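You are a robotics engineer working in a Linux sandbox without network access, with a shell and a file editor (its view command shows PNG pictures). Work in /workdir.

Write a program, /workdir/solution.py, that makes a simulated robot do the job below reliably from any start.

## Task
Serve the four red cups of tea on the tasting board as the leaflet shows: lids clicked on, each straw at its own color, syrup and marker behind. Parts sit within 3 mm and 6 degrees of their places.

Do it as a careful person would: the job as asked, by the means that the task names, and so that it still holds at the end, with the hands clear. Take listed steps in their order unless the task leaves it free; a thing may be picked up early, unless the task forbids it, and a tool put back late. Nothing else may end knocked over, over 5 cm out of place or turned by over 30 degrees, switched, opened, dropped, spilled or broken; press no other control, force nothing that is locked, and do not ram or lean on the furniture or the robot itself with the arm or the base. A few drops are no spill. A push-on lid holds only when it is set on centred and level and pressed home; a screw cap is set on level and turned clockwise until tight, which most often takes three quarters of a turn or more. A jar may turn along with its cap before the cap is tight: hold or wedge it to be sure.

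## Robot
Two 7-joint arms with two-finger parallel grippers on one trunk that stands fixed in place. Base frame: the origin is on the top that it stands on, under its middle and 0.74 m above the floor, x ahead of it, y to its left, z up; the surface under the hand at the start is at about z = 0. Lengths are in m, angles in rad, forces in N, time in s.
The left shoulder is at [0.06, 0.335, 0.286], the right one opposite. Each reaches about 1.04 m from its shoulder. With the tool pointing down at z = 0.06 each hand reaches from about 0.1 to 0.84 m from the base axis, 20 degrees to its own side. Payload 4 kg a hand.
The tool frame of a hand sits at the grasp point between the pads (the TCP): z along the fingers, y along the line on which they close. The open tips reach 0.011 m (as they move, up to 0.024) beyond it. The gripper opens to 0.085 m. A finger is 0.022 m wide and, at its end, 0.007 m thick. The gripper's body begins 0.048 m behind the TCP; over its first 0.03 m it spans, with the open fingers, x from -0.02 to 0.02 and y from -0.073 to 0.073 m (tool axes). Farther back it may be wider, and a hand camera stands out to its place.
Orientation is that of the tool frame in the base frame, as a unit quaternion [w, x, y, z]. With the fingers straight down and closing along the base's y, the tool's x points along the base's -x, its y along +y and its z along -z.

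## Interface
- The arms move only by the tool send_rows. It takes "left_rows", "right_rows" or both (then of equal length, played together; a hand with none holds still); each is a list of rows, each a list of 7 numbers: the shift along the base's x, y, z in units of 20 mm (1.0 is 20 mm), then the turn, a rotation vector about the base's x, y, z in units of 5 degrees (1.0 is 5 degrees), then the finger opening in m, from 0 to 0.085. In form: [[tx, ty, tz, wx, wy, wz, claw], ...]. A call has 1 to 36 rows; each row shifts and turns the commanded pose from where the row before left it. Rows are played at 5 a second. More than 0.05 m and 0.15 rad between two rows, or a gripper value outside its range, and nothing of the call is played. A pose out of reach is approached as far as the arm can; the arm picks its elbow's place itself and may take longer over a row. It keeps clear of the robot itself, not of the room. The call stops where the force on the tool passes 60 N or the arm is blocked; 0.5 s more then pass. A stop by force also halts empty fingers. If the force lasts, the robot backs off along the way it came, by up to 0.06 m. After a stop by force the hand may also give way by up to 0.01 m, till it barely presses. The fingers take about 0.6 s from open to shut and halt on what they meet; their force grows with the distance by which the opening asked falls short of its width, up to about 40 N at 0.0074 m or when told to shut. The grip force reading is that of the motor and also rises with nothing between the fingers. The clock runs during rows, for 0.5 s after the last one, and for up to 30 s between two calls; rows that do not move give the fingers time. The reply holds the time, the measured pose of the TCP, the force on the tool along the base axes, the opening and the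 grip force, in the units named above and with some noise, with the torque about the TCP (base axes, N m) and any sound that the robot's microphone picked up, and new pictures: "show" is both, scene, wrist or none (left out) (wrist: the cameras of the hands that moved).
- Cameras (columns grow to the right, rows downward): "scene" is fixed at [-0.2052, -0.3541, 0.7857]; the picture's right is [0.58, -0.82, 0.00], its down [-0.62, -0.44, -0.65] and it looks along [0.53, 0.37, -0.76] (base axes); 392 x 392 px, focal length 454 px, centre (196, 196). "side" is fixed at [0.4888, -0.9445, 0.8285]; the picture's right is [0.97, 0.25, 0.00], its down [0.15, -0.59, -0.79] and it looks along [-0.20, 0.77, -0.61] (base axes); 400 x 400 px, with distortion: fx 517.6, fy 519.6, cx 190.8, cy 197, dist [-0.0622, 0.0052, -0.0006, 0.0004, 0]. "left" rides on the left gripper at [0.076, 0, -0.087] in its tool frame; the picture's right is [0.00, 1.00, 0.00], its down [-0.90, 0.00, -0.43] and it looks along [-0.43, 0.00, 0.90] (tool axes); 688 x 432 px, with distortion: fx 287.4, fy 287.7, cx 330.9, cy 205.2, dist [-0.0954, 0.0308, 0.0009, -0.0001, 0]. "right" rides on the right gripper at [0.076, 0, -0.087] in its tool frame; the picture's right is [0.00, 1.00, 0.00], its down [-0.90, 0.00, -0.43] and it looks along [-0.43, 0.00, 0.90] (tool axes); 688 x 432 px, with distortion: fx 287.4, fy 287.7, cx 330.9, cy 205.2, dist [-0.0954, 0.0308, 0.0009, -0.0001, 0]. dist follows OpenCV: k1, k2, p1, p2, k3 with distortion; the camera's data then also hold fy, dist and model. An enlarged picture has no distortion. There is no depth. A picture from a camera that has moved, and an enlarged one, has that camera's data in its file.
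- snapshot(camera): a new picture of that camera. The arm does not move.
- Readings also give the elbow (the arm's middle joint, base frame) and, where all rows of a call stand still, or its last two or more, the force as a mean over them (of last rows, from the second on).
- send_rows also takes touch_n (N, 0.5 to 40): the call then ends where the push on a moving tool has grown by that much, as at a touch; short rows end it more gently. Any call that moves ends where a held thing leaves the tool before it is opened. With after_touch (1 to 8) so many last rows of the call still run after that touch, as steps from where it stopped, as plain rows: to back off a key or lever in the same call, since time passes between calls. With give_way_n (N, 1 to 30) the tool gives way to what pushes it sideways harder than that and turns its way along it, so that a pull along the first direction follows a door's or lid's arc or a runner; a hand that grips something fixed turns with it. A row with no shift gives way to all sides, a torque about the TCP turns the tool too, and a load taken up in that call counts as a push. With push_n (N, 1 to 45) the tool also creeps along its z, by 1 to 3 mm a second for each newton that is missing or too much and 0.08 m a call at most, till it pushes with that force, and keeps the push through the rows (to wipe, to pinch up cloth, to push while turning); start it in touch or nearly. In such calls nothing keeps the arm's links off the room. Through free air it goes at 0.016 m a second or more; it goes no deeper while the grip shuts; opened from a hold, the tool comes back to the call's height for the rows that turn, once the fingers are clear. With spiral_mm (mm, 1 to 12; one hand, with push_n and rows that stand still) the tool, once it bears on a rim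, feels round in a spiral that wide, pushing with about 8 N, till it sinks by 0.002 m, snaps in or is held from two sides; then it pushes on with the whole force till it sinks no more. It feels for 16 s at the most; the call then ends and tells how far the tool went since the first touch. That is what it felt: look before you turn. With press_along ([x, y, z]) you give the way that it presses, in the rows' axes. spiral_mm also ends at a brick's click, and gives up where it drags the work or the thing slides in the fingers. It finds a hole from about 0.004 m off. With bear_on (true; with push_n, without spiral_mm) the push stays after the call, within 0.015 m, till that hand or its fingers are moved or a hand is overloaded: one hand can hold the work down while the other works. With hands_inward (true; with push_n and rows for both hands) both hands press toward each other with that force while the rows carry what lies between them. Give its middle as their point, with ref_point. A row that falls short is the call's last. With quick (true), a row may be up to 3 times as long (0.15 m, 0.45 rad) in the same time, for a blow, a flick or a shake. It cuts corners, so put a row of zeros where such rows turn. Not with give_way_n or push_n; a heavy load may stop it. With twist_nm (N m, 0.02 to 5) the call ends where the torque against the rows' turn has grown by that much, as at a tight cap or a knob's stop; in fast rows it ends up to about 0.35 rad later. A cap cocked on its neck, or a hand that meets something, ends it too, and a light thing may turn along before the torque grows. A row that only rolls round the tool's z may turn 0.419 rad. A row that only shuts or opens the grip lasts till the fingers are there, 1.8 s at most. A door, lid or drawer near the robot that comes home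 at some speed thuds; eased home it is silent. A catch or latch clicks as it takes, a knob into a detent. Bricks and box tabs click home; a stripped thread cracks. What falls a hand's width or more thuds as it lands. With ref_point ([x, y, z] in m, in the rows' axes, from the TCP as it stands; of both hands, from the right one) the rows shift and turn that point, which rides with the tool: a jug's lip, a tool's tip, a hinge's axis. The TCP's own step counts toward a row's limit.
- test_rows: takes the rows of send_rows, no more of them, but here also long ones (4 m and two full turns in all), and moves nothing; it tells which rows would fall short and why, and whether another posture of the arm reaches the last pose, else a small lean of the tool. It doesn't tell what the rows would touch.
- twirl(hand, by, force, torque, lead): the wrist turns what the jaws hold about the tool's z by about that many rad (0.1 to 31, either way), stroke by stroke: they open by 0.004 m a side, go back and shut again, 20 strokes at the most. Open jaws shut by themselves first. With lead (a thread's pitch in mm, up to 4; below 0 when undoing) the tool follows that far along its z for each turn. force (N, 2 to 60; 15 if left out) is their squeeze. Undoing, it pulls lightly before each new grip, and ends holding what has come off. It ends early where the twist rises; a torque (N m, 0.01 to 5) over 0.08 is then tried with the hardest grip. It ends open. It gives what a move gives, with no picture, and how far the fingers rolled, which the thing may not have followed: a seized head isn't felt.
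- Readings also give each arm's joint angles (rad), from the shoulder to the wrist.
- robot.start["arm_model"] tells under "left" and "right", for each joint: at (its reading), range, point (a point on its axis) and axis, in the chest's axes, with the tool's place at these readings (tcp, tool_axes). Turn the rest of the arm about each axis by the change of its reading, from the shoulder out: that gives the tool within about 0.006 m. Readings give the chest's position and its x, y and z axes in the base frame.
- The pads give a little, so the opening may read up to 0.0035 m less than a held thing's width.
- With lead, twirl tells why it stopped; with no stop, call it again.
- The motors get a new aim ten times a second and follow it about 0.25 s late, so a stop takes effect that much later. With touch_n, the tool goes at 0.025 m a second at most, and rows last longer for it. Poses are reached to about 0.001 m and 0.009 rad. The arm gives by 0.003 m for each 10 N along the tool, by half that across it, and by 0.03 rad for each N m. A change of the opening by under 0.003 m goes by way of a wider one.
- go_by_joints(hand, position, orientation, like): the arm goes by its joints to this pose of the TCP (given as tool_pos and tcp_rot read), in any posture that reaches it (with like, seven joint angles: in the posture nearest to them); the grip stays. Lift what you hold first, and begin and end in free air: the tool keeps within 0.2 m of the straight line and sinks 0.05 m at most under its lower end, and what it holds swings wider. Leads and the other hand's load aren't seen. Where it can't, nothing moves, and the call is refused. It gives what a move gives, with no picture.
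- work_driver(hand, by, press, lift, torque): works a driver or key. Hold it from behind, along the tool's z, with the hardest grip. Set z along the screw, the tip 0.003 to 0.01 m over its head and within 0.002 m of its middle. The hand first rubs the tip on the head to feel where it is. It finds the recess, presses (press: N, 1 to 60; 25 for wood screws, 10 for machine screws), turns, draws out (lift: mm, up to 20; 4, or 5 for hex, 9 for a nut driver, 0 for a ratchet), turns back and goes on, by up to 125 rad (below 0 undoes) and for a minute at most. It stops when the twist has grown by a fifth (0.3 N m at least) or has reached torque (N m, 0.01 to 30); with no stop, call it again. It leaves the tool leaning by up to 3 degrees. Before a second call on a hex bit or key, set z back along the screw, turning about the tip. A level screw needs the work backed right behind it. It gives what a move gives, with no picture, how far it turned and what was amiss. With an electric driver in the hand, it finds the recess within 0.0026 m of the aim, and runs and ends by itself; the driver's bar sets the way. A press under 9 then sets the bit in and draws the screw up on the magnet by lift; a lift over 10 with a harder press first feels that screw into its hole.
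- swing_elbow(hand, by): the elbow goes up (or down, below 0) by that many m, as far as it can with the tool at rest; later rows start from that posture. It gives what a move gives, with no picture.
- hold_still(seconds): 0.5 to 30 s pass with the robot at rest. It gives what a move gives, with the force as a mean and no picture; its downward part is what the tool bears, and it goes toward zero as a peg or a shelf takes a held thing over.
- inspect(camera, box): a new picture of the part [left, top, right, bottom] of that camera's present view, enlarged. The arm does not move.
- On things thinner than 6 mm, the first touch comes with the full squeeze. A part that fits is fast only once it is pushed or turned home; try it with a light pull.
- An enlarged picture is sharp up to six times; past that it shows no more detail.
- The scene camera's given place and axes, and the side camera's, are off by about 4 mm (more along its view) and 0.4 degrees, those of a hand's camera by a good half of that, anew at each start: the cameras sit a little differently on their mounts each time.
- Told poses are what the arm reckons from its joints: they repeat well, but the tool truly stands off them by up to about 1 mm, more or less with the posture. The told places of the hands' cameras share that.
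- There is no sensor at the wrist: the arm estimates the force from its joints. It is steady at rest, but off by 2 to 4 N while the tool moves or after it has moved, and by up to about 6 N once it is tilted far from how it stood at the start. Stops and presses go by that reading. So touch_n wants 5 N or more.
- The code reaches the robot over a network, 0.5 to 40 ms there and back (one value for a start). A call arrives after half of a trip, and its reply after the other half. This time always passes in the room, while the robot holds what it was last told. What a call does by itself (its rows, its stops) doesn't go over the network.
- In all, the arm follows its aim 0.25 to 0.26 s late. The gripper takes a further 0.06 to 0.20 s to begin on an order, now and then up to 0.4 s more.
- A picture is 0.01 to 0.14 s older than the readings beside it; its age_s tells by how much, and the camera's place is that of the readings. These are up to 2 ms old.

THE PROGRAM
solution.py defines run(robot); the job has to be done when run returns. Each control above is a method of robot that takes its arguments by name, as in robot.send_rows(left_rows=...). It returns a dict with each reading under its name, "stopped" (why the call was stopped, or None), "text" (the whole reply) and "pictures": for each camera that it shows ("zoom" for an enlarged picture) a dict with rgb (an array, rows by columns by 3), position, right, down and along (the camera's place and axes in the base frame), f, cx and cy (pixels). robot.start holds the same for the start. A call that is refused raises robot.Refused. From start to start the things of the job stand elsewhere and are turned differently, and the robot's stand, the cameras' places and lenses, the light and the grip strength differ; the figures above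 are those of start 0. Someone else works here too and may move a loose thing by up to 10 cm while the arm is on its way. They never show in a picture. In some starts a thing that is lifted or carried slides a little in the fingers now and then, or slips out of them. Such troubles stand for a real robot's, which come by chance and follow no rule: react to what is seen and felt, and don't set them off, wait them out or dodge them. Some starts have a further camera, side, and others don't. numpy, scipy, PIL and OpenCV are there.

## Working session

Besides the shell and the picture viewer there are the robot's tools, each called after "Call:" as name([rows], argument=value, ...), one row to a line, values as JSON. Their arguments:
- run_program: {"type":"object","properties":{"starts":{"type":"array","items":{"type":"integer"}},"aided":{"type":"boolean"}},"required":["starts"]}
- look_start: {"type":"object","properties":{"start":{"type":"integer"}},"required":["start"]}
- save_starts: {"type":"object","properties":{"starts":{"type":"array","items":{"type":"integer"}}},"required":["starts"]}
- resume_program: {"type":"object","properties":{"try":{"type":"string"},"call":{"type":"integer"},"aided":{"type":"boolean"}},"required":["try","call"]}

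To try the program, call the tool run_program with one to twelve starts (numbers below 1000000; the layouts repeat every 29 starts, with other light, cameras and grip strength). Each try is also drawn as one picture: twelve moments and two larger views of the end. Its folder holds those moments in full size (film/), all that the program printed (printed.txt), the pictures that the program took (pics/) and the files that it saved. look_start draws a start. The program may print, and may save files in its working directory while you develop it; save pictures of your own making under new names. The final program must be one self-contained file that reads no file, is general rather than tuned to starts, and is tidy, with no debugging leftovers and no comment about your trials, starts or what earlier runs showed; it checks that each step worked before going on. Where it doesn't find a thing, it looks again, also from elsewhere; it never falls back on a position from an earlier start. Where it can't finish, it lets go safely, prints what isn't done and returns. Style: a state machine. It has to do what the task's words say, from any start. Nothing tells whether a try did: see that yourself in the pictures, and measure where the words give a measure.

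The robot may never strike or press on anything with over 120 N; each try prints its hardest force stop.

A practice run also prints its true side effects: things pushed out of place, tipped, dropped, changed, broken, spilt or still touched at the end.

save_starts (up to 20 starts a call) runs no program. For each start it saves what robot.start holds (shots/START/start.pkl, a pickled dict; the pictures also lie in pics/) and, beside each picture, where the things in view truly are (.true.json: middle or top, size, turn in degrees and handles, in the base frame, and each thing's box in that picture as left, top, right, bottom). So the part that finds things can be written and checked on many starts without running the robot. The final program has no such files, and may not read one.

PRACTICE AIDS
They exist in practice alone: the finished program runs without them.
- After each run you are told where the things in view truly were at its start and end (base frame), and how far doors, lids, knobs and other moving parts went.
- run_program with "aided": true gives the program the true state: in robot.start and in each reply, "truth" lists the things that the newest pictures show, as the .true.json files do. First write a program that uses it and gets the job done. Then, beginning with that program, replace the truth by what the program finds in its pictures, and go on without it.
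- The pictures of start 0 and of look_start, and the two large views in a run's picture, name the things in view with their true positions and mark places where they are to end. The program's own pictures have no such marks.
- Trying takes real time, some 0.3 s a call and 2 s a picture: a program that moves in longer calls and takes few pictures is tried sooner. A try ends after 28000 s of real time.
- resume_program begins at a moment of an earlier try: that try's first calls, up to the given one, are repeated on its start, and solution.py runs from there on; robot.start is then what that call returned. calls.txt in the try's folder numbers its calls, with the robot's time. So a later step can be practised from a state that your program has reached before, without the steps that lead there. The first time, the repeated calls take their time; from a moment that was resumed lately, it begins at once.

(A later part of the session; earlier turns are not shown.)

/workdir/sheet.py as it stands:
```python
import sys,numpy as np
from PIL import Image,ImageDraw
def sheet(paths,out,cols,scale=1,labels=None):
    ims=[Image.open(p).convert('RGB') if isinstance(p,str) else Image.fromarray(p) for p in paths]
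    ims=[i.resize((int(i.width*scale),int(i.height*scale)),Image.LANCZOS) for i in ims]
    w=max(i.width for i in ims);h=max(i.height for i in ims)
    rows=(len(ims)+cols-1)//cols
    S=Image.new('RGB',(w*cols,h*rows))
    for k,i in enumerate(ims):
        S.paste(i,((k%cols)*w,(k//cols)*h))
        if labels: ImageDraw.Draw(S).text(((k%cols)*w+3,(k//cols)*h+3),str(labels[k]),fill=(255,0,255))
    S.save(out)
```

View /workdir/runs/003_start5/pics/000_left.png

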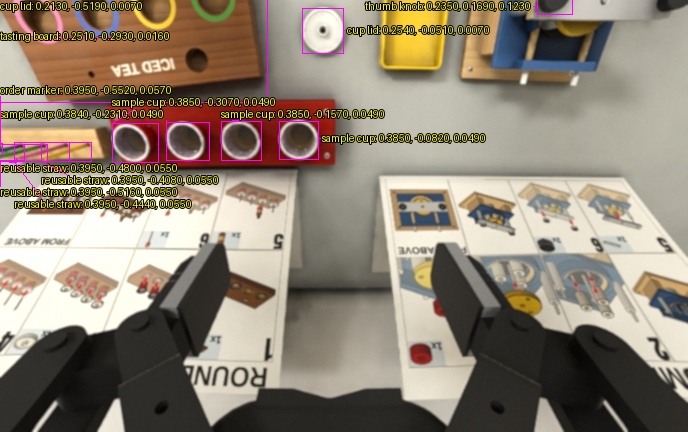

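```bash
cd /workdir; cat > base.py <<'E'
import numpy as np, cv2, pickle, json, time
from scipy.spatial.transform import Rotation as Rot
DOWN = np.diag([-1.0, 1.0, -1.0])
def rz(a): return Rot.from_rotvec([0,0,a]).as_matrix()
def tool(yaw=0.0, pitch=0.0):
    return rz(yaw) @ Rot.from_rotvec([0,pitch,0]).as_matrix() @ DOWN
def q2m(q): return Rot.from_quat([q[1],q[2],q[3],q[0]]).as_matrix()
def m2q(m):
    q=Rot.from_matrix(m).as_quat(); return [float(q[3]),float(q[0]),float(q[1]),float(q[2])]
class X:
    def __init__(s, robot):
        s.r=robot; s.last=robot.start; s.n=0
        s.claw={h:min(0.085,s.last[h+'_width']) for h in ('left','right')}
    def pos(s,h): return np.array(s.last[h+'_tool_pos'])
    def rot(s,h): return q2m(s.last[h+'_tcp_rot'])
    def move(s,h,p=None,R=None,claw=None,step=0.04,astep=0.14,hold=1,**kw):
        p0,R0=s.pos(h),s.rot(h)
        p=p0 if p is None else np.array(p,float); R=R0 if R is None else R
        if claw is not None: s.claw[h]=claw
        d=p-p0; w=Rot.from_matrix(R@R0.T).as_rotvec()
        n=max(1,int(np.ceil(max(np.linalg.norm(d)/step,np.linalg.norm(w)/astep))))
        rows=[[*map(float,d/n/0.02),*map(float,w/n/np.radians(5)),s.claw[h]]]*n+[[0,0,0,0,0,0,s.claw[h]]]*hold
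        while rows:
            s.last=s.r.send_rows(**{h+'_rows':rows[:36]},**kw); rows=rows[36:]
            if s.last['stopped']: break
        print(h,'->',np.round(p,4),'at',s.last[h+'_tool_pos'],'F',s.last[h+'_contact_force'],'w',s.last[h+'_width'],'g',s.last[h+'_grip_force'],'stop',s.last['stopped'],'t',s.last['clock'], s.extra())
        return s.last
    def extra(s):
        return [l for l in s.last['text'].split('\n') if not l.startswith(('left_','right_','clock','chest'))]
    def snap(s,c,name=None):
        r=s.r.snapshot(camera=c); p=r['pictures'][c]
        s.n+=1
        pickle.dump((p,r.get('truth')),open(f'{name or s.n}.pkl','wb'))
        return p
    def zoom(s,c,box,name=None):
        r=s.r.inspect(camera=c,box=box); p=r['pictures']['zoom']
        s.n+=1
        pickle.dump((p,r.get('truth')),open(f'{name or s.n}.pkl','wb'))
        return p
E
cat > exp1.py <<'E'
def run(robot):
    x=X(robot)
    print(robot.start.keys())
    x.move('right',[0.35,-0.35,0.35])
    x.move('left',[0.40,0.05,0.27],tool(0,-0.55))
    x.snap('left')
    r=robot.inspect(camera='left',box=[130,0,530,260]); print(r['text']); print({k:(v if k!='rgb' else v.shape) for k,v in r['pictures']['zoom'].items()})
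    x.move('left',[0.36,0.05,0.16],tool(0,-0.45))
    x.snap('left')
    x.zoom('left',[130,0,330,130]);x.zoom('left',[330,0,530,130]);x.zoom('left',[130,110,330,240]);x.zoom('left',[330,110,530,240])
    x.move('left',[0.25,0.0,0.2],tool(0,0))
    x.snap('left')
    x.move('left',[0.22,0.244,0.06],tool(0,0))
    x.snap('left')
    x.zoom('left',[250,80,410,240])
    x.move('left',[0.22,0.244,0.2],tool(0,0))
    x.move('left',[0.385,0.143,0.13],tool(0,0))
    x.snap('left')
    x.move('right',[0.30,-0.2,0.16],tool(0,-0.3))
    x.snap('right')
    x.snap('scene');x.snap('side')
E
cat base.py exp1.py > solution.py
```

```text
(no output)
```

Call:
run_program(starts=[0], aided=true)

```text
start 0: the program ran to its end; ended at 16 s after 22 calls; force stops 0; side effects: none; picture: runs/004_start0/film.png
truly, at the start (base frame, m): tasting board middle [0.223, 0.005, 0.016], turned -89.0 degrees; sample cup middle [0.385, 0.218, 0.049], turned -90.0 degrees; reusable straw middle [0.395, -0.18, 0.055], turned -90.0 degrees; sample cup middle [0.385, 0.143, 0.049], turned -90.0 degrees; reusable straw middle [0.395, -0.108, 0.055], turned -90.0 degrees; sample cup middle [0.385, 0.068, 0.049], turned -90.0 degrees; reusable straw middle [0.395, -0.216, 0.055], turned -90.0 degrees; sample cup middle [0.385, -0.007, 0.049], turned -90.0 degrees; reusable straw middle [0.395, -0.144, 0.055], turned -90.0 degrees; syrup bottle middle [0.239, -0.292, 0.038], turned -80.0 degrees; order marker middle [0.395, -0.252, 0.057], turned -90.0 degrees; cup lid middle [0.138, -0.202, 0.007], turned -91.0 degrees; cup lid middle [0.057, 0.195, 0.007], turned -95.0 degrees; cup lid middle [0.336, -0.244, 0.007], turned -79.0 degrees; cup lid middle [0.217,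 0.244, 0.007], turned -62.0 degrees; leaflet middle [0.558, 0.052, 0.133], turned -95.0 degrees
truly, at the end (base frame, m): tasting board middle [0.223, 0.005, 0.016], turned -89.0 degrees; sample cup middle [0.385, 0.218, 0.049], turned -90.0 degrees; reusable straw middle [0.395, -0.18, 0.055], turned -90.0 degrees; sample cup middle [0.385, 0.143, 0.049], turned -90.0 degrees; reusable straw middle [0.395, -0.108, 0.055], turned -90.0 degrees; sample cup middle [0.385, 0.068, 0.049], turned -90.0 degrees; reusable straw middle [0.395, -0.216, 0.055], turned -90.0 degrees; sample cup middle [0.385, -0.007, 0.049], turned -90.0 degrees; reusable straw middle [0.395, -0.144, 0.055], turned -90.0 degrees; syrup bottle middle [0.239, -0.292, 0.038], turned -80.0 degrees; order marker middle [0.395, -0.252, 0.057], turned -90.0 degrees; cup lid middle [0.138, -0.202, 0.007], turned -91.0 degrees; cup lid middle [0.057, 0.195, 0.007], turned -95.0 degrees; cup lid middle [0.336, -0.244, 0.007], turned -79.0 degrees; cup lid middle [0.217, 0.244, 0.007], turned -62.0 degrees; leaflet middle [0.558, 0.052, 0.133], turned -95.0 degrees
dict_keys(['stopped', 'text', 'clock', 'left_tool_pos', 'left_tcp_rot', 'left_contact_force', 'left_moment', 'left_width', 'left_grip_force', 'left_joint angles', 'left_elbow', 'right_tool_pos', 'right_tcp_rot', 'right_contact_force', 'right_moment', 'right_width', 'right_grip_force', 'right_joint angles', 'right_elbow', 'chest position', 'chest axes', 'truth', 'pictures', 'arm_model'])
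right -> [ 0.35 -0.35  0.35] at [0.3496, -0.3498, 0.35] F [0.0, -1.0, -0.4] w 0.0853 g 0.2 stop None t 1.6 ["right joints allow a turn about the tool's z of: [6.283, -1.047]"]
left -> [0.4  0.05 0.27] at [0.3998, 0.0495, 0.2701] F [0.5, -0.9, 0.6] w 0.0853 g 0.1 stop None t 3.4 ["left joints allow a turn about the tool's z of: [1.396, -4.887]"]
1.56 times; it has an f, cx and cy of its own
{'position': array([0.2898, 0.0499, 0.3052]), 'right': array([-0.0014,  1.    ,  0.0028]), 'down': array([ 0.5442, -0.0017,  0.8391]), 'along': array([ 0.8391,  0.0028, -0.5441]), 'f': 447.9, 'cx': 345.3, 'cy': 344.0, 'age_s': 0.091, 'rgb': (433, 688, 3)}
left -> [0.36 0.05 0.16] at [0.3598, 0.0508, 0.1596] F [-0.7, -0.2, 1.8] w 0.0853 g 0.1 stop None t 4.8 ["left joints allow a turn about the tool's z of: [1.92, -6.109]"]
left -> [0.25 0.   0.2 ] at [0.2502, -0.0007, 0.2011] F [-0.1, 0.0, 1.0] w 0.0853 g 0.1 stop None t 6.5 ["left joints allow a turn about the tool's z of: [2.269, -5.934]"]
left -> [0.22  0.244 0.06 ] at [0.2254, 0.2, 0.0859] F [-0.7, -0.9, -0.4] w 0.0853 g 0.0 stop None t 8.9 ['left hand out of reach, approached as far as the arm can: row 7 (row 7: joint 4 at its end (1 is at the shoulder); short by 0.017 m and 0.0 rad)', "left joints allow a turn about the tool's z of: [2.618, -5.061]"]
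left -> [0.22  0.244 0.2  ] at [0.2204, 0.2437, 0.1993] F [-0.2, -1.8, 0.6] w 0.0853 g 0.0 stop None t 11.2 ["left joints allow a turn about the tool's z of: [0.175, -5.934]"]
left -> [0.385 0.143 0.13 ] at [0.3849, 0.1424, 0.129] F [-0.9, -1.6, 0.3] w 0.0853 g 0.1 stop None t 13.4 ["left joints allow a turn about the tool's z of: [1.571, -6.283]"]
right -> [ 0.3  -0.2   0.16] at [0.3002, -0.2005, 0.1605] F [0.4, -1.6, -0.3] w 0.0853 g 0.0 stop None t 15.6 ["right joints allow a turn about the tool's z of: [6.283, -0.698]"]
```

```bash
cd /workdir; ls runs/004_start0 runs/004_start0/pics; cat runs/004_start0/calls.txt | cut -c1-200
```

```text
runs/004_start0:
1.pkl
10.pkl
11.pkl
12.pkl
13.pkl
2.pkl
3.pkl
4.pkl
5.pkl
6.pkl
7.pkl
8.pkl
9.pkl
calls.txt
film
film.png
pics
printed.txt
solution.py

runs/004_start0/pics:
000_left.json
000_left.png
000_right.json
000_right.png
000_scene.json
000_scene.png
000_side.json
000_side.png
003_left.json
003_left.png
004_zoom.json
004_zoom.png
006_left.json
006_left.png
007_zoom.json
007_zoom.png
008_zoom.json
008_zoom.png
009_zoom.json
009_zoom.png
010_zoom.json
010_zoom.png
013_left.json
013_left.png
015_left.json
015_left.png
016_zoom.json
016_zoom.png
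020_left.json
020_left.png
022_right.json
022_right.png
023_scene.json
023_scene.png
024_side.json
024_side.png
1 1.6 s send_rows
2 3.4 s send_rows
3 3.4 s snapshot
4 3.4 s inspect
5 4.8 s send_rows
6 4.8 s snapshot
7 4.8 s inspect
8 4.9 s inspect
9 4.9 s inspect
10 5.0 s inspect
11 6.5 s send_rows
12 6.6 s snapshot
13 8.9 s send_rows
14 8.9 s snapshot
15 9.0 s inspect
16 11.2 s send_rows
17 13.4 s send_rows
18 13.5 s snapshot
19 15.6 s send_rows
20 15.6 s snapshot
21 15.7 s snapshot
22 15.7 s snapshot
```

View /workdir/runs/004_start0/film.png

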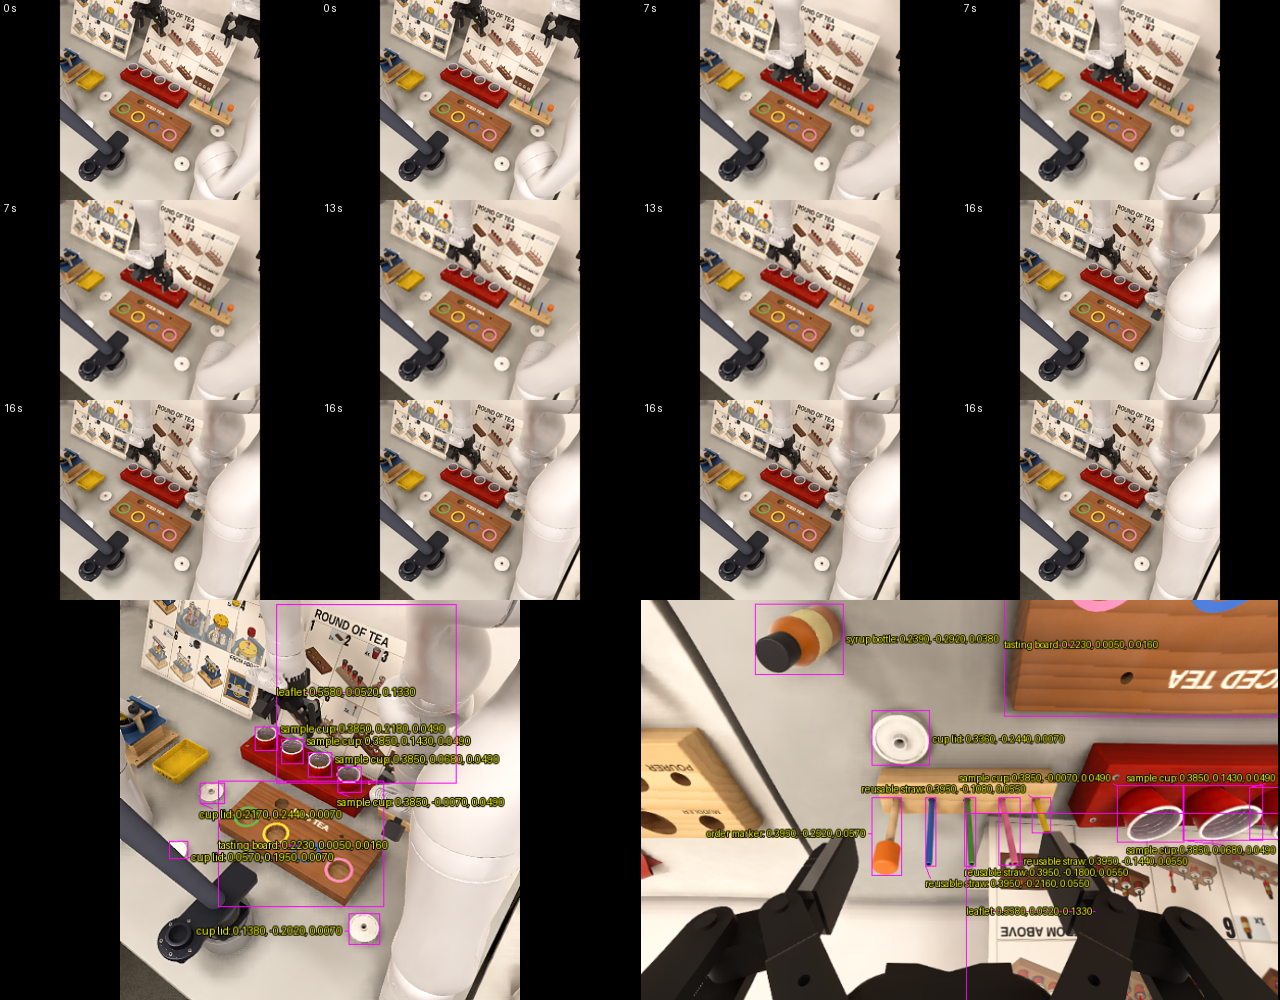

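```bash
cd /workdir; python3 -c "
from sheet import *
P='runs/004_start0/pics/'
L=[np.array(Image.open(P+n+'.png').convert('RGB'))[::-1,::-1].copy() for n in ['003_left','004_zoom','010_zoom','009_zoom','008_zoom','007_zoom']]
sheet(L,'a.png',2)
sheet([P+n+'.png' for n in ['013_left','015_left','016_zoom','020_left']],'b.png',2)
"
```

```text
(no output)
```

View /workdir/a.png

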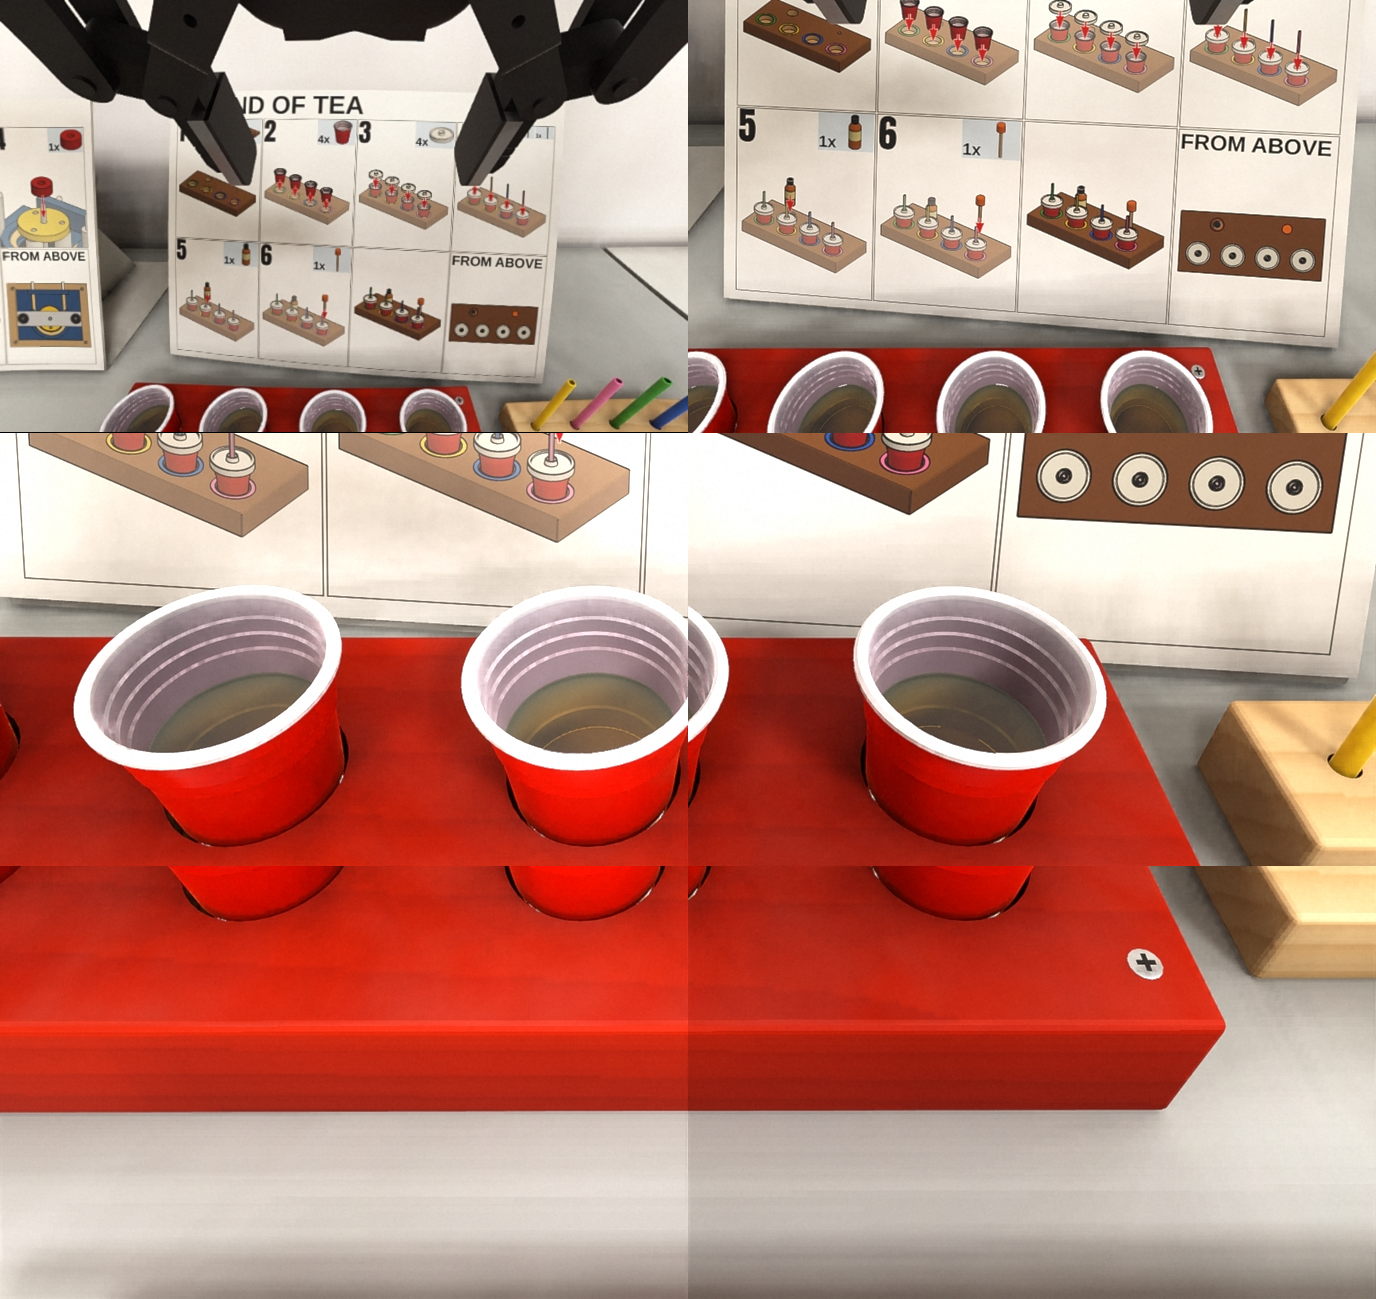

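View /workdir/b.png

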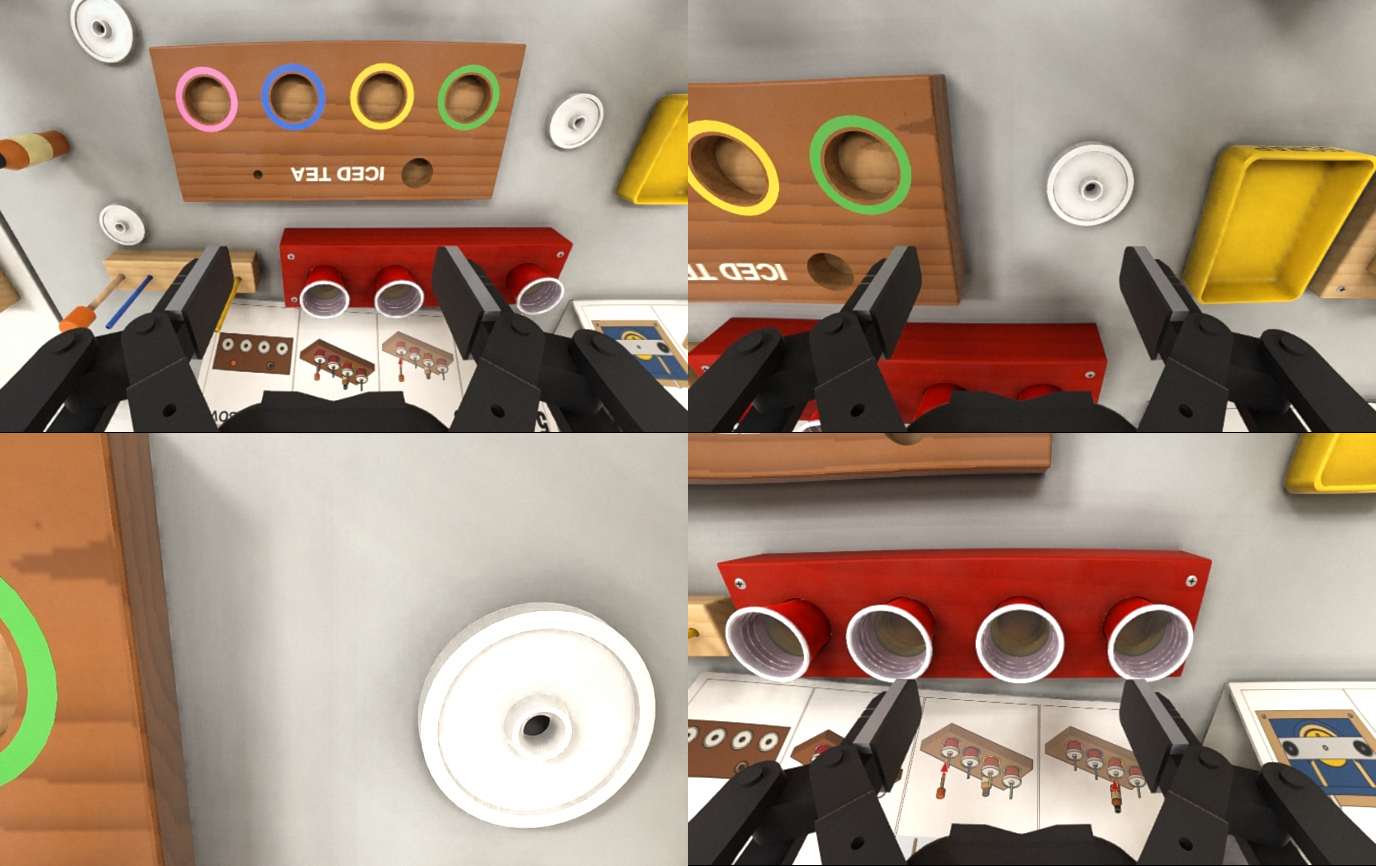

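```bash
cd /workdir; cat >> base.py <<'E'
    def grip(s,h,w,n=1):
        s.claw[h]=w
        s.last=s.r.send_rows(**{h+'_rows':[[0,0,0,0,0,0,w]]*n})
        print(h,'grip',w,'w',s.last[h+'_width'],'g',s.last[h+'_grip_force'],'F',s.last[h+'_contact_force'],s.extra())
    def truth(s,name):
        return [t for t in s.last['truth'] if t['name']==name]
def proj(p,P):
    d=np.array(P)-p['position']; c=np.array([d@p['right'],d@p['down'],d@p['along']])
    return np.array([p['cx']+p['f']*c[0]/c[2],p['cy']+p['f']*c[1]/c[2]])
def box(p,P,w):
    u,v=proj(p,P); h=w*432/688
    u=np.clip(u,w/2,688-w/2); v=np.clip(v,h/2,432-h/2)
    return [int(u-w/2),int(v-h/2),int(u+w/2),int(v+h/2)]
E
cat > exp2.py <<'E'
def run(robot):
    x=X(robot)
    print(type(robot.start['truth']), str(robot.start['truth'])[:600])
    x.move('right',[0.35,-0.35,0.35])
    k=0
    for yaw,pitch,z in [(0,0.4,0.13),(0,0,0.2),(0,-0.3,0.15),(-1.57,0.2,0.15),(-2.6,0.3,0.16),(-1,0,0.2),(0.8,0.2,0.16)]:
        x.move('left',[0.24,0.0,z],tool(yaw,pitch),hold=2)
        x.snap('left',f'cal_l{k}');k+=1
    x.move('left',[0.25,0.07,0.09],tool(0,0.35),hold=2)
    p=x.snap('left','boardA'); x.zoom('left',box(p,[0.197,0.04,0.032],160),'ringA'); x.zoom('left',box(p,[0.26,0.08,0.032],160),'bigA')
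    x.move('left',[0.27,-0.07,0.09],tool(0,0.35),hold=2)
    p=x.snap('left','boardB'); x.zoom('left',box(p,[0.26,-0.07,0.032],115),'smallB')
    x.move('left',[0.3,0.1,0.25],tool(-1.57,0))
    x.move('left',[0.33,0.06,0.22],tool(-np.pi/2,-1.126),hold=2)
    p=x.snap('left','side0'); C=p['position']; print(C,p['along'])
    S=np.array([C[0],C[1]-0.21,C[2]])
    def show(name,dz,w=160):
        x.move('right',S+[0,0,dz],tool(np.pi/2*0,0),hold=2)
        p=x.snap('left',name+'0'); x.zoom('left',box(p,S,w),name+'1'); x.snap('right',name+'r')
    # lid
    x.move('right',[0.336,-0.244,0.2],tool(0,0),claw=0.066)
    x.move('right',[0.336,-0.244,0.06]); x.snap('right','lidhover')
    x.move('right',[0.336,-0.244,0.0],step=0.01,touch_n=6)
    x.move('right',x.pos('right')+[0,0,0.004]); z0=x.pos('right')
    x.grip('right',0.05)
    x.move('right',[0.336,-0.244,0.2])
    x.move('right',S+[0,0,0.02],tool(np.pi/2,0),hold=2)
    p=x.snap('left','lid0'); x.zoom('left',box(p,S,115),'lid1')
    x.move('right',S+[0,0,0.02],tool(np.pi/2,-0.8),hold=2)
    p=x.snap('left','lid2'); x.zoom('left',box(p,S+[0,0,0.01],115),'lid3')
    x.move('right',[0.336,-0.244,0.2],tool(0,0))
    x.move('right',z0+[0,0,0.001]); x.grip('right',0.066); x.move('right',[0.336,-0.244,0.2],claw=0.04)
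    for name,P,w0,w,dz,bw in [('marker',[0.395,-0.252,0.098],0.035,0.017,0.045,260),('straw',[0.395,-0.216,0.092],0.022,0.002,0.04,260),('bottle',[0.239,-0.292,0.1],0,0,0,0),('cup',[0.385,-0.007,0.068],0.064,0.039,0.02,160)]:
        if name=='bottle': continue
        P=np.array(P)
        if name=='cup':
            x.move('left',[0.33,0.2,0.25])
        x.move('right',[P[0],P[1],0.22],tool(0,0),claw=w0)
        x.move('right',P+[0,0,0.04]); x.snap('right',name+'hover')
        x.move('right',P,step=0.01,touch_n=6)
        x.grip('right',w); x.snap('right',name+'held')
        x.move('right',[P[0],P[1],0.22],step=0.02)
        if name=='cup':
            x.move('right',S+[0,0,dz],tool(np.pi/2,0),hold=2,step=0.02)
            x.move('left',[0.33,0.06,0.22],hold=2)
        x.move('right',S+[0,0,dz],tool(np.pi/2,0),hold=2)
        p=x.snap('left',name+'0'); x.zoom('left',box(p,S,bw),name+'1'); x.snap('right',name+'r')
        if name=='cup': break
        x.zoom('left',box(p,S-[0,0,0.04],115),name+'2')
        x.move('right',[P[0],P[1],0.22],tool(0,0))
        x.move('right',P+[0,0,0.04]); x.move('right',P,step=0.01,touch_n=6); x.grip('right',w0); x.move('right',[P[0],P[1],0.22])
E
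cat base.py exp2.py > solution.py
```

```text
(no output)
```

Call:
run_program(starts=[0], aided=true)

```text
start 0: the program ran to its end; ended at 113 s after 90 calls; force stops 1, the hardest at 60 N; side effects: tea cup is still touched; picture: runs/005_start0/film.png
truly, at the start (base frame, m): tasting board middle [0.223, 0.005, 0.016], turned -89.0 degrees; sample cup middle [0.385, 0.218, 0.049], turned -90.0 degrees; reusable straw middle [0.395, -0.18, 0.055], turned -90.0 degrees; sample cup middle [0.385, 0.143, 0.049], turned -90.0 degrees; reusable straw middle [0.395, -0.108, 0.055], turned -90.0 degrees; sample cup middle [0.385, 0.068, 0.049], turned -90.0 degrees; reusable straw middle [0.395, -0.216, 0.055], turned -90.0 degrees; sample cup middle [0.385, -0.007, 0.049], turned -90.0 degrees; reusable straw middle [0.395, -0.144, 0.055], turned -90.0 degrees; syrup bottle middle [0.239, -0.292, 0.038], turned -80.0 degrees; order marker middle [0.395, -0.252, 0.057], turned -90.0 degrees; cup lid middle [0.138, -0.202, 0.007], turned -91.0 degrees; cup lid middle [0.057, 0.195, 0.007], turned -95.0 degrees; cup lid middle [0.336, -0.244, 0.007], turned -79.0 degrees; cup lid middle [0.217, 0.244, 0.007], turned -62.0 degrees; leaflet middle [0.558, 0.052, 0.133], turned -95.0 degrees
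truly, at the end (base frame, m): tasting board middle [0.223, 0.005, 0.016], turned -89.0 degrees; sample cup middle [0.385, 0.218, 0.049], turned -90.0 degrees; reusable straw middle [0.395, -0.18, 0.055], turned -90.0 degrees; sample cup middle [0.385, 0.143, 0.049], turned -90.0 degrees; reusable straw middle [0.395, -0.108, 0.055], turned -90.0 degrees; sample cup middle [0.385, 0.068, 0.049], turned -90.0 degrees; reusable straw middle [0.395, -0.215, 0.055], turned -90.0 degrees; sample cup middle [0.333, -0.038, 0.195], turned 0.0 degrees; reusable straw middle [0.395, -0.144, 0.055], turned -90.0 degrees; syrup bottle middle [0.239, -0.292, 0.038], turned -80.0 degrees; order marker middle [0.393, -0.253, 0.057], turned -90.0 degrees; cup lid middle [0.138, -0.202, 0.007], turned -91.0 degrees; cup lid middle [0.057, 0.195, 0.007], turned -95.0 degrees; cup lid middle [0.336, -0.245, 0.007], turned -78.0 degrees; cup lid middle [0.217, 0.244, 0.007], turned -62.0 degrees; leaflet middle [0.558, 0.052, 0.133], turned -95.0 degrees
bout the tool's z of: [6.283, -1.745]", 'the left upper arm leant on something, up to 11 N', 'hardest press of base, trunk or arm so far: 68 N', 'stops so far: 2']
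right -> [ 0.385 -0.007  0.108] at [0.3863, -0.0073, 0.1432] F [-0.5, -1.8, -1.3] w 0.0645 g 0.0 stop stopped in row 4 (right hand): the force on the tool passed its limit at 60 N (the readings are from after the stop) (hand on the other arm); the commanded pose is now the measured one t 99.0 ["right joints allow a turn about the tool's z of: [6.283, -1.745]", 'the left upper arm leant on something, up to 38 N', 'hardest press of base, trunk or arm so far: 68 N', 'stops so far: 3, the hardest at 60 N', 'stopped in row 4 (right hand): the force on the tool passed its limit at 60 N (the readings are from after the stop) (hand on the other arm); the commanded pose is now the measured one']
right -> [ 0.385 -0.007  0.068] at [0.384, -0.0077, 0.0675] F [0.6, -2.2, 0.4] w 0.0645 g 0.1 stop None t 102.9 ["right joints allow a turn about the tool's z of: [6.283, -1.745]", 'the left upper arm leant on something, up to 7 N', 'hardest press of base, trunk or arm so far: 68 N', 'stops so far: 3, the hardest at 60 N']
right grip 0.039 w 0.0452 g 22.3 F [0.2, -2.2, 2.8] ["right joints allow a turn about the tool's z of: [6.283, -1.745]", 'hardest press of base, trunk or arm so far: 68 N', 'stops so far: 3, the hardest at 60 N']
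right -> [ 0.385 -0.007  0.22 ] at [0.3849, -0.0071, 0.2192] F [-0.1, -2.3, -1.4] w 0.0452 g 21.9 stop None t 106.9 ["right joints allow a turn about the tool's z of: [6.283, -1.745]", 'hardest press of base, trunk or arm so far: 68 N', 'stops so far: 3, the hardest at 60 N']
right -> [ 0.3322 -0.0395  0.2145] at [0.3322, -0.0393, 0.2142] F [-0.8, -1.8, -0.8] w 0.0452 g 21.5 stop None t 110.2 ["right joints allow a turn about the tool's z of: [6.283, -0.349]", 'hardest press of base, trunk or arm so far: 68 N', 'stops so far: 3, the hardest at 60 N']
left -> [0.33 0.06 0.22] at [0.3297, 0.06, 0.2203] F [-0.3, -0.4, -0.7] w 0.0853 g 0.3 stop None t 111.3 ["left joints allow a turn about the tool's z of: [0.175, -6.283]", 'hardest press of base, trunk or arm so far: 68 N', 'stops so far: 3, the hardest at 60 N']
right -> [ 0.3322 -0.0395  0.2145] at [0.3322, -0.0392, 0.2142] F [-0.2, -1.5, -0.5] w 0.0452 g 21.9 stop None t 112.4 ["right joints allow a turn about the tool's z of: [6.283, -0.349]", 'hardest press of base, trunk or arm so far: 68 N', 'stops so far: 3, the hardest at 60 N']
```

```bash
cd /workdir; sed -e "s/\[.[a-z]* joints allow[^\"]*\"//" runs/005_start0/printed.txt | cut -c1-330 | sed -n 2,50p; cat > pk.py <<'E'
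import pickle,sys
from sheet import *
def show(run,names,out='a.png',cols=2,scale=1):
    sheet([pickle.load(open(f'runs/{run}/{n}.pkl','rb'))[0]['rgb'] for n in names],out,cols,scale,names)
if __name__=='__main__': show(sys.argv[1],sys.argv[3:],sys.argv[2])
E
python3 pk.py 005_start0 a.png lid1 lid3 marker1 marker2 straw1 cup1;  python3 pk.py 005_start0 b.png ringA bigA smallB strawr markerr cupr
```

```text
right -> [ 0.35 -0.35  0.35] at [0.3496, -0.3498, 0.35] F [0.0, -1.0, -0.4] w 0.0853 g 0.2 stop None t 1.6 ]
left -> [0.24 0.   0.13] at [0.2397, -0.0006, 0.13] F [0.5, -1.4, 0.0] w 0.0853 g 0.2 stop None t 4.2 ]
left -> [0.24 0.   0.2 ] at [0.2398, 0.0002, 0.1995] F [-0.2, -0.7, 0.2] w 0.0853 g 0.0 stop None t 5.8 ]
left -> [0.24 0.   0.15] at [0.2406, -0.0001, 0.1503] F [0.3, -0.6, 0.3] w 0.0853 g 0.0 stop None t 7.3 ]
left -> [0.24 0.   0.15] at [0.2393, -0.0001, 0.1499] F [-0.5, -1.0, -0.3] w 0.0853 g 0.0 stop None t 10.7 ]
left -> [0.24 0.   0.16] at [0.2391, 0.0003, 0.1584] F [-0.8, -1.0, 1.5] w 0.0853 g 0.0 stop None t 12.7 ['left hand out of reach, approached as far as the arm can: row 7 (row 7: joint 6, 7 at its end (1 is at the shoulder); short by 0.001 m and 0.07 rad)', "left joints allow a turn about the tool's z of: [0.0, -6.283]"]
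left -> [0.24 0.   0.2 ] at [0.2394, 0.0005, 0.2004] F [0.0, -0.5, 1.0] w 0.0853 g 0.0 stop None t 15.9 ]
left -> [0.24 0.   0.16] at [0.2405, 0.0006, 0.1605] F [-0.2, -1.8, 0.8] w 0.0853 g 0.1 stop None t 19.4 ]
left -> [0.25 0.07 0.09] at [0.2497, 0.0704, 0.089] F [0.4, -1.0, 0.3] w 0.0853 g 0.1 stop None t 21.6 ]
left -> [ 0.27 -0.07  0.09] at [0.2702, -0.0704, 0.0901] F [-0.6, 0.5, 1.2] w 0.0853 g 0.0 stop None t 23.5 ]
left -> [0.3  0.1  0.25] at [0.2997, 0.1005, 0.2496] F [0.0, -0.9, -0.3] w 0.0853 g 0.1 stop None t 26.7 ]
left -> [0.33 0.06 0.22] at [0.331, 0.0585, 0.2233] F [-0.9, -0.9, 0.6] w 0.0853 g 0.0 stop stopped in row 11 (left hand): the arm was blocked (upper arm on something outside); the commanded pose is now the measured one t 29.4 , 'the left upper arm leant on something, up to 68 N', 'hardest press of base, trunk or arm so far: 68 
[0.3322 0.1705 0.1945] [-0.0062 -1.     -0.0058]
right -> [ 0.336 -0.244  0.2  ] at [0.3356, -0.2444, 0.2] F [-0.6, -0.8, -1.8] w 0.066 g 0.1 stop None t 31.2 , 'the left upper arm leant on something, up to 16 N', 'hardest press of base, trunk or arm so far: 68 N', 'stops so far: 1']
right -> [ 0.336 -0.244  0.06 ] at [0.3363, -0.2436, 0.0601] F [-0.8, -1.0, -1.7] w 0.066 g 0.1 stop None t 32.7 , 'the left upper arm leant on something, up to 15 N', 'hardest press of base, trunk or arm so far: 68 N', 'stops so far: 1']
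right -> [ 0.336 -0.244  0.   ] at [0.3367, -0.2441, 0.0236] F [0.3, -2.0, 1.2] w 0.066 g 0.1 stop stopped in row 6 (right hand): the force on the tool changed by as much as was asked; the commanded pose now lies on the row's line, as far along as the tool got t 35.1 , 'the left upper arm leant on something, up to 16 N', 'hardes
right -> [ 0.3367 -0.2441  0.0276] at [0.3364, -0.2442, 0.0272] F [-0.3, -1.3, 0.1] w 0.066 g 0.0 stop None t 36.1 , 'the left upper arm leant on something, up to 8 N', 'hardest press of base, trunk or arm so far: 68 N', 'stops so far: 1']
right grip 0.05 w 0.0528 g 8.1 F [0.0, -1.2, 0.0] , 'the left upper arm leant on something, up to 8 N', 'hardest press of base, trunk or arm so far: 68 N', 'stops so far: 1']
right -> [ 0.336 -0.244  0.2  ] at [0.3361, -0.2438, 0.1999] F [0.7, -3.0, -1.0] w 0.0528 g 7.7 stop None t 38.7 , 'the left upper arm leant on something, up to 14 N', 'hardest press of base, trunk or arm so far: 68 N', 'stops so far: 1']
right -> [ 0.3322 -0.0395  0.2145] at [0.3319, -0.0404, 0.2141] F [0.8, -2.7, -0.9] w 0.0528 g 8.2 stop None t 42.1 , 'the left upper arm leant on something, up to 8 N', 'hardest press of base, trunk or arm so far: 68 N', 'stops so far: 1']
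right -> [ 0.3322 -0.0395  0.2145] at [0.3334, -0.0389, 0.2153] F [-1.6, -2.1, -2.5] w 0.0528 g 8.3 stop None t 44.3 , 'the left upper arm leant on something, up to 11 N', 'hardest press of base, trunk or arm so far: 68 N', 'stops so far: 1']
right -> [ 0.336 -0.244  0.2  ] at [0.3356, -0.2443, 0.2003] F [0.0, -2.0, -1.0] w 0.0528 g 8.0 stop None t 47.7 , 'the left upper arm leant on something, up to 12 N', 'hardest press of base, trunk or arm so far: 68 N', 'stops so far: 1']
right -> [ 0.3364 -0.2442  0.0282] at [0.3362, -0.2443, 0.0279] F [1.3, -3.1, -1.3] w 0.0528 g 8.2 stop None t 49.4 , 'the left upper arm leant on something, up to 8 N', 'hardest press of base, trunk or arm so far: 68 N', 'stops so far: 1']
right grip 0.066 w 0.0663 g 0.0 F [1.2, -2.7, -1.4] , 'the left upper arm leant on something, up to 6 N', 'hardest press of base, trunk or arm so far: 68 N', 'stops so far: 1']
right -> [ 0.336 -0.244  0.2  ] at [0.3355, -0.2436, 0.2003] F [0.6, -1.3, -1.1] w 0.0403 g 0.1 stop None t 52.3 , 'the left upper arm leant on something, up to 13 N', 'hardest press of base, trunk or arm so far: 68 N', 'stops so far: 1']
right -> [ 0.395 -0.252  0.22 ] at [0.3953, -0.2528, 0.219] F [1.0, -0.4, -1.9] w 0.0351 g 0.1 stop None t 53.4 , 'the left upper arm leant on something, up to 8 N', 'hardest press of base, trunk or arm so far: 68 N', 'stops so far: 1']
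right -> [ 0.395 -0.252  0.138] at [0.3951, -0.2513, 0.1386] F [0.5, -1.5, 0.5] w 0.0351 g 0.0 stop None t 54.8 , 'the left upper arm leant on something, up to 7 N', 'hardest press of base, trunk or arm so far: 68 N', 'stops so far: 1']
right -> [ 0.395 -0.252  0.098] at [0.3946, -0.2518, 0.0982] F [0.2, -1.7, -0.4] w 0.0351 g 0.0 stop None t 57.1 , 'the left upper arm leant on something, up to 7 N', 'hardest press of base, trunk or arm so far: 68 N', 'stops so far: 1']
right grip 0.017 w 0.0216 g 15.6 F [0.6, -2.1, -0.7] , 'the left upper arm leant on something, up to 8 N', 'hardest press of base, trunk or arm so far: 68 N', 'stops so far: 1']
right -> [ 0.395 -0.252  0.22 ] at [0.3951, -0.2518, 0.2197] F [1.0, -1.1, -0.6] w 0.0216 g 15.6 stop None t 60.4 , 'the left upper arm leant on something, up to 10 N', 'hardest press of base, trunk or arm so far: 68 N', 'stops so far: 1']
right -> [ 0.3322 -0.0395  0.2395] at [0.333, -0.0399, 0.2392] F [0.3, -1.3, 0.0] w 0.0216 g 15.4 stop None t 63.9 , 'the left upper arm leant on something, up to 9 N', 'hardest press of base, trunk or arm so far: 68 N', 'stops so far: 1']
right -> [ 0.395 -0.252  0.22 ] at [0.3949, -0.2519, 0.2195] F [-0.7, 0.4, -1.0] w 0.0216 g 15.4 stop None t 67.2 , 'the left upper arm leant on something, up to 11 N', 'hardest press of base, trunk or arm so far: 68 N', 'stops so far: 1']
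right -> [ 0.395 -0.252  0.138] at [0.3952, -0.2517, 0.138] F [-0.7, -1.4, -1.3] w 0.0216 g 15.6 stop None t 68.5 , 'the left upper arm leant on something, up to 8 N', 'hardest press of base, trunk or arm so far: 68 N', 'stops so far: 1']
right -> [ 0.395 -0.252  0.098] at [0.3954, -0.252, 0.0983] F [-1.1, -1.1, 0.7] w 0.0216 g 15.9 stop stopped in row 6 (right hand): the force on the tool changed by as much as was asked; the commanded pose now lies on the row's line, as far along as the tool got t 71.0 , 'the left upper arm leant on something, up to 7 N', 'harde
right grip 0.035 w 0.0351 g 0.0 F [-1.1, -0.9, -0.3] , 'the left upper arm leant on something, up to 7 N', 'hardest press of base, trunk or arm so far: 68 N', 'stops so far: 1']
right -> [ 0.395 -0.252  0.22 ] at [0.395, -0.2525, 0.2196] F [0.4, -1.7, -0.8] w 0.0351 g 0.1 stop None t 73.7 , 'the left upper arm leant on something, up to 12 N', 'hardest press of base, trunk or arm so far: 68 N', 'stops so far: 1']
right -> [ 0.395 -0.216  0.22 ] at [0.3945, -0.2151, 0.2203] F [0.0, -2.5, -2.1] w 0.0224 g 0.1 stop None t 74.6 , 'the left upper arm leant on something, up to 8 N', 'hardest press of base, trunk or arm so far: 68 N', 'stops so far: 1']
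right -> [ 0.395 -0.216  0.132] at [0.3956, -0.2159, 0.1317] F [-0.3, -2.0, -1.3] w 0.0224 g 0.1 stop None t 75.9 , 'the left upper arm leant on something, up to 7 N', 'hardest press of base, trunk or arm so far: 68 N', 'stops so far: 1']
right -> [ 0.395 -0.216  0.092] at [0.3953, -0.2166, 0.0924] F [0.0, -2.0, -0.5] w 0.0224 g 0.0 stop None t 78.3 , 'the left upper arm leant on something, up to 7 N', 'hardest press of base, trunk or arm so far: 68 N', 'stops so far: 1']
right grip 0.002 w 0.006 g 38.4 F [-0.1, -2.4, -0.5] , 'the left upper arm leant on something, up to 8 N', 'hardest press of base, trunk or arm so far: 68 N', 'stops so far: 1']
right -> [ 0.395 -0.216  0.22 ] at [0.3951, -0.2156, 0.2203] F [-0.7, -1.4, -1.1] w 0.006 g 37.6 stop None t 82.3 , 'the left upper arm leant on something, up to 11 N', 'hardest press of base, trunk or arm so far: 68 N', 'stops so far: 1']
right -> [ 0.3322 -0.0395  0.2345] at [0.3325, -0.0389, 0.2342] F [-0.1, -0.9, -1.3] w 0.006 g 37.4 stop None t 85.7 , 'the left upper arm leant on something, up to 10 N', 'hardest press of base, trunk or arm so far: 68 N', 'stops so far: 1']
right -> [ 0.395 -0.216  0.22 ] at [0.3948, -0.2172, 0.2198] F [0.9, -1.9, -0.4] w 0.006 g 38.0 stop None t 88.9 , 'the left upper arm leant on something, up to 11 N', 'hardest press of base, trunk or arm so far: 68 N', 'stops so far: 1']
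right -> [ 0.395 -0.216  0.132] at [0.3955, -0.216, 0.1318] F [0.3, -1.3, -1.4] w 0.006 g 38.7 stop None t 90.3 , 'the left upper arm leant on something, up to 8 N', 'hardest press of base, trunk or arm so far: 68 N', 'stops so far: 1']
right -> [ 0.395 -0.216  0.092] at [0.395, -0.2156, 0.0923] F [0.5, -1.9, -0.6] w 0.006 g 38.4 stop None t 92.6 , 'the left upper arm leant on something, up to 7 N', 'hardest press of base, trunk or arm so far: 68 N', 'stops so far: 1']
right grip 0.022 w 0.0221 g 0.0 F [0.6, -2.0, -1.2] , 'the left upper arm leant on something, up to 7 N', 'hardest press of base, trunk or arm so far: 68 N', 'stops so far: 1']
right -> [ 0.395 -0.216  0.22 ] at [0.3952, -0.2165, 0.2198] F [0.1, -0.9, -1.7] w 0.0221 g 0.1 stop None t 95.0 , 'the left upper arm leant on something, up to 12 N', 'hardest press of base, trunk or arm so far: 68 N', 'stops so far: 1']
left -> [0.33 0.2  0.25] at [0.3272, 0.0617, 0.225] F [-1.0, 0.0, -0.3] w 0.0853 g 0.1 stop stopped in row 2 (left hand): the arm was blocked (upper arm on something outside); the commanded pose is now the measured one t 95.9 , 'the left upper arm leant on something, up to 51 N', 'hardest press of base, trunk or arm so far: 68 N
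right -> [ 0.385 -0.007  0.22 ] at [0.3849, -0.0063, 0.22] F [-1.5, -2.3, -1.2] w 0.0645 g 0.1 stop None t 97.8 , 'the left upper arm leant on something, up to 11 N', 'hardest press of base, trunk or arm so far: 68 N', 'stops so far: 2']
```

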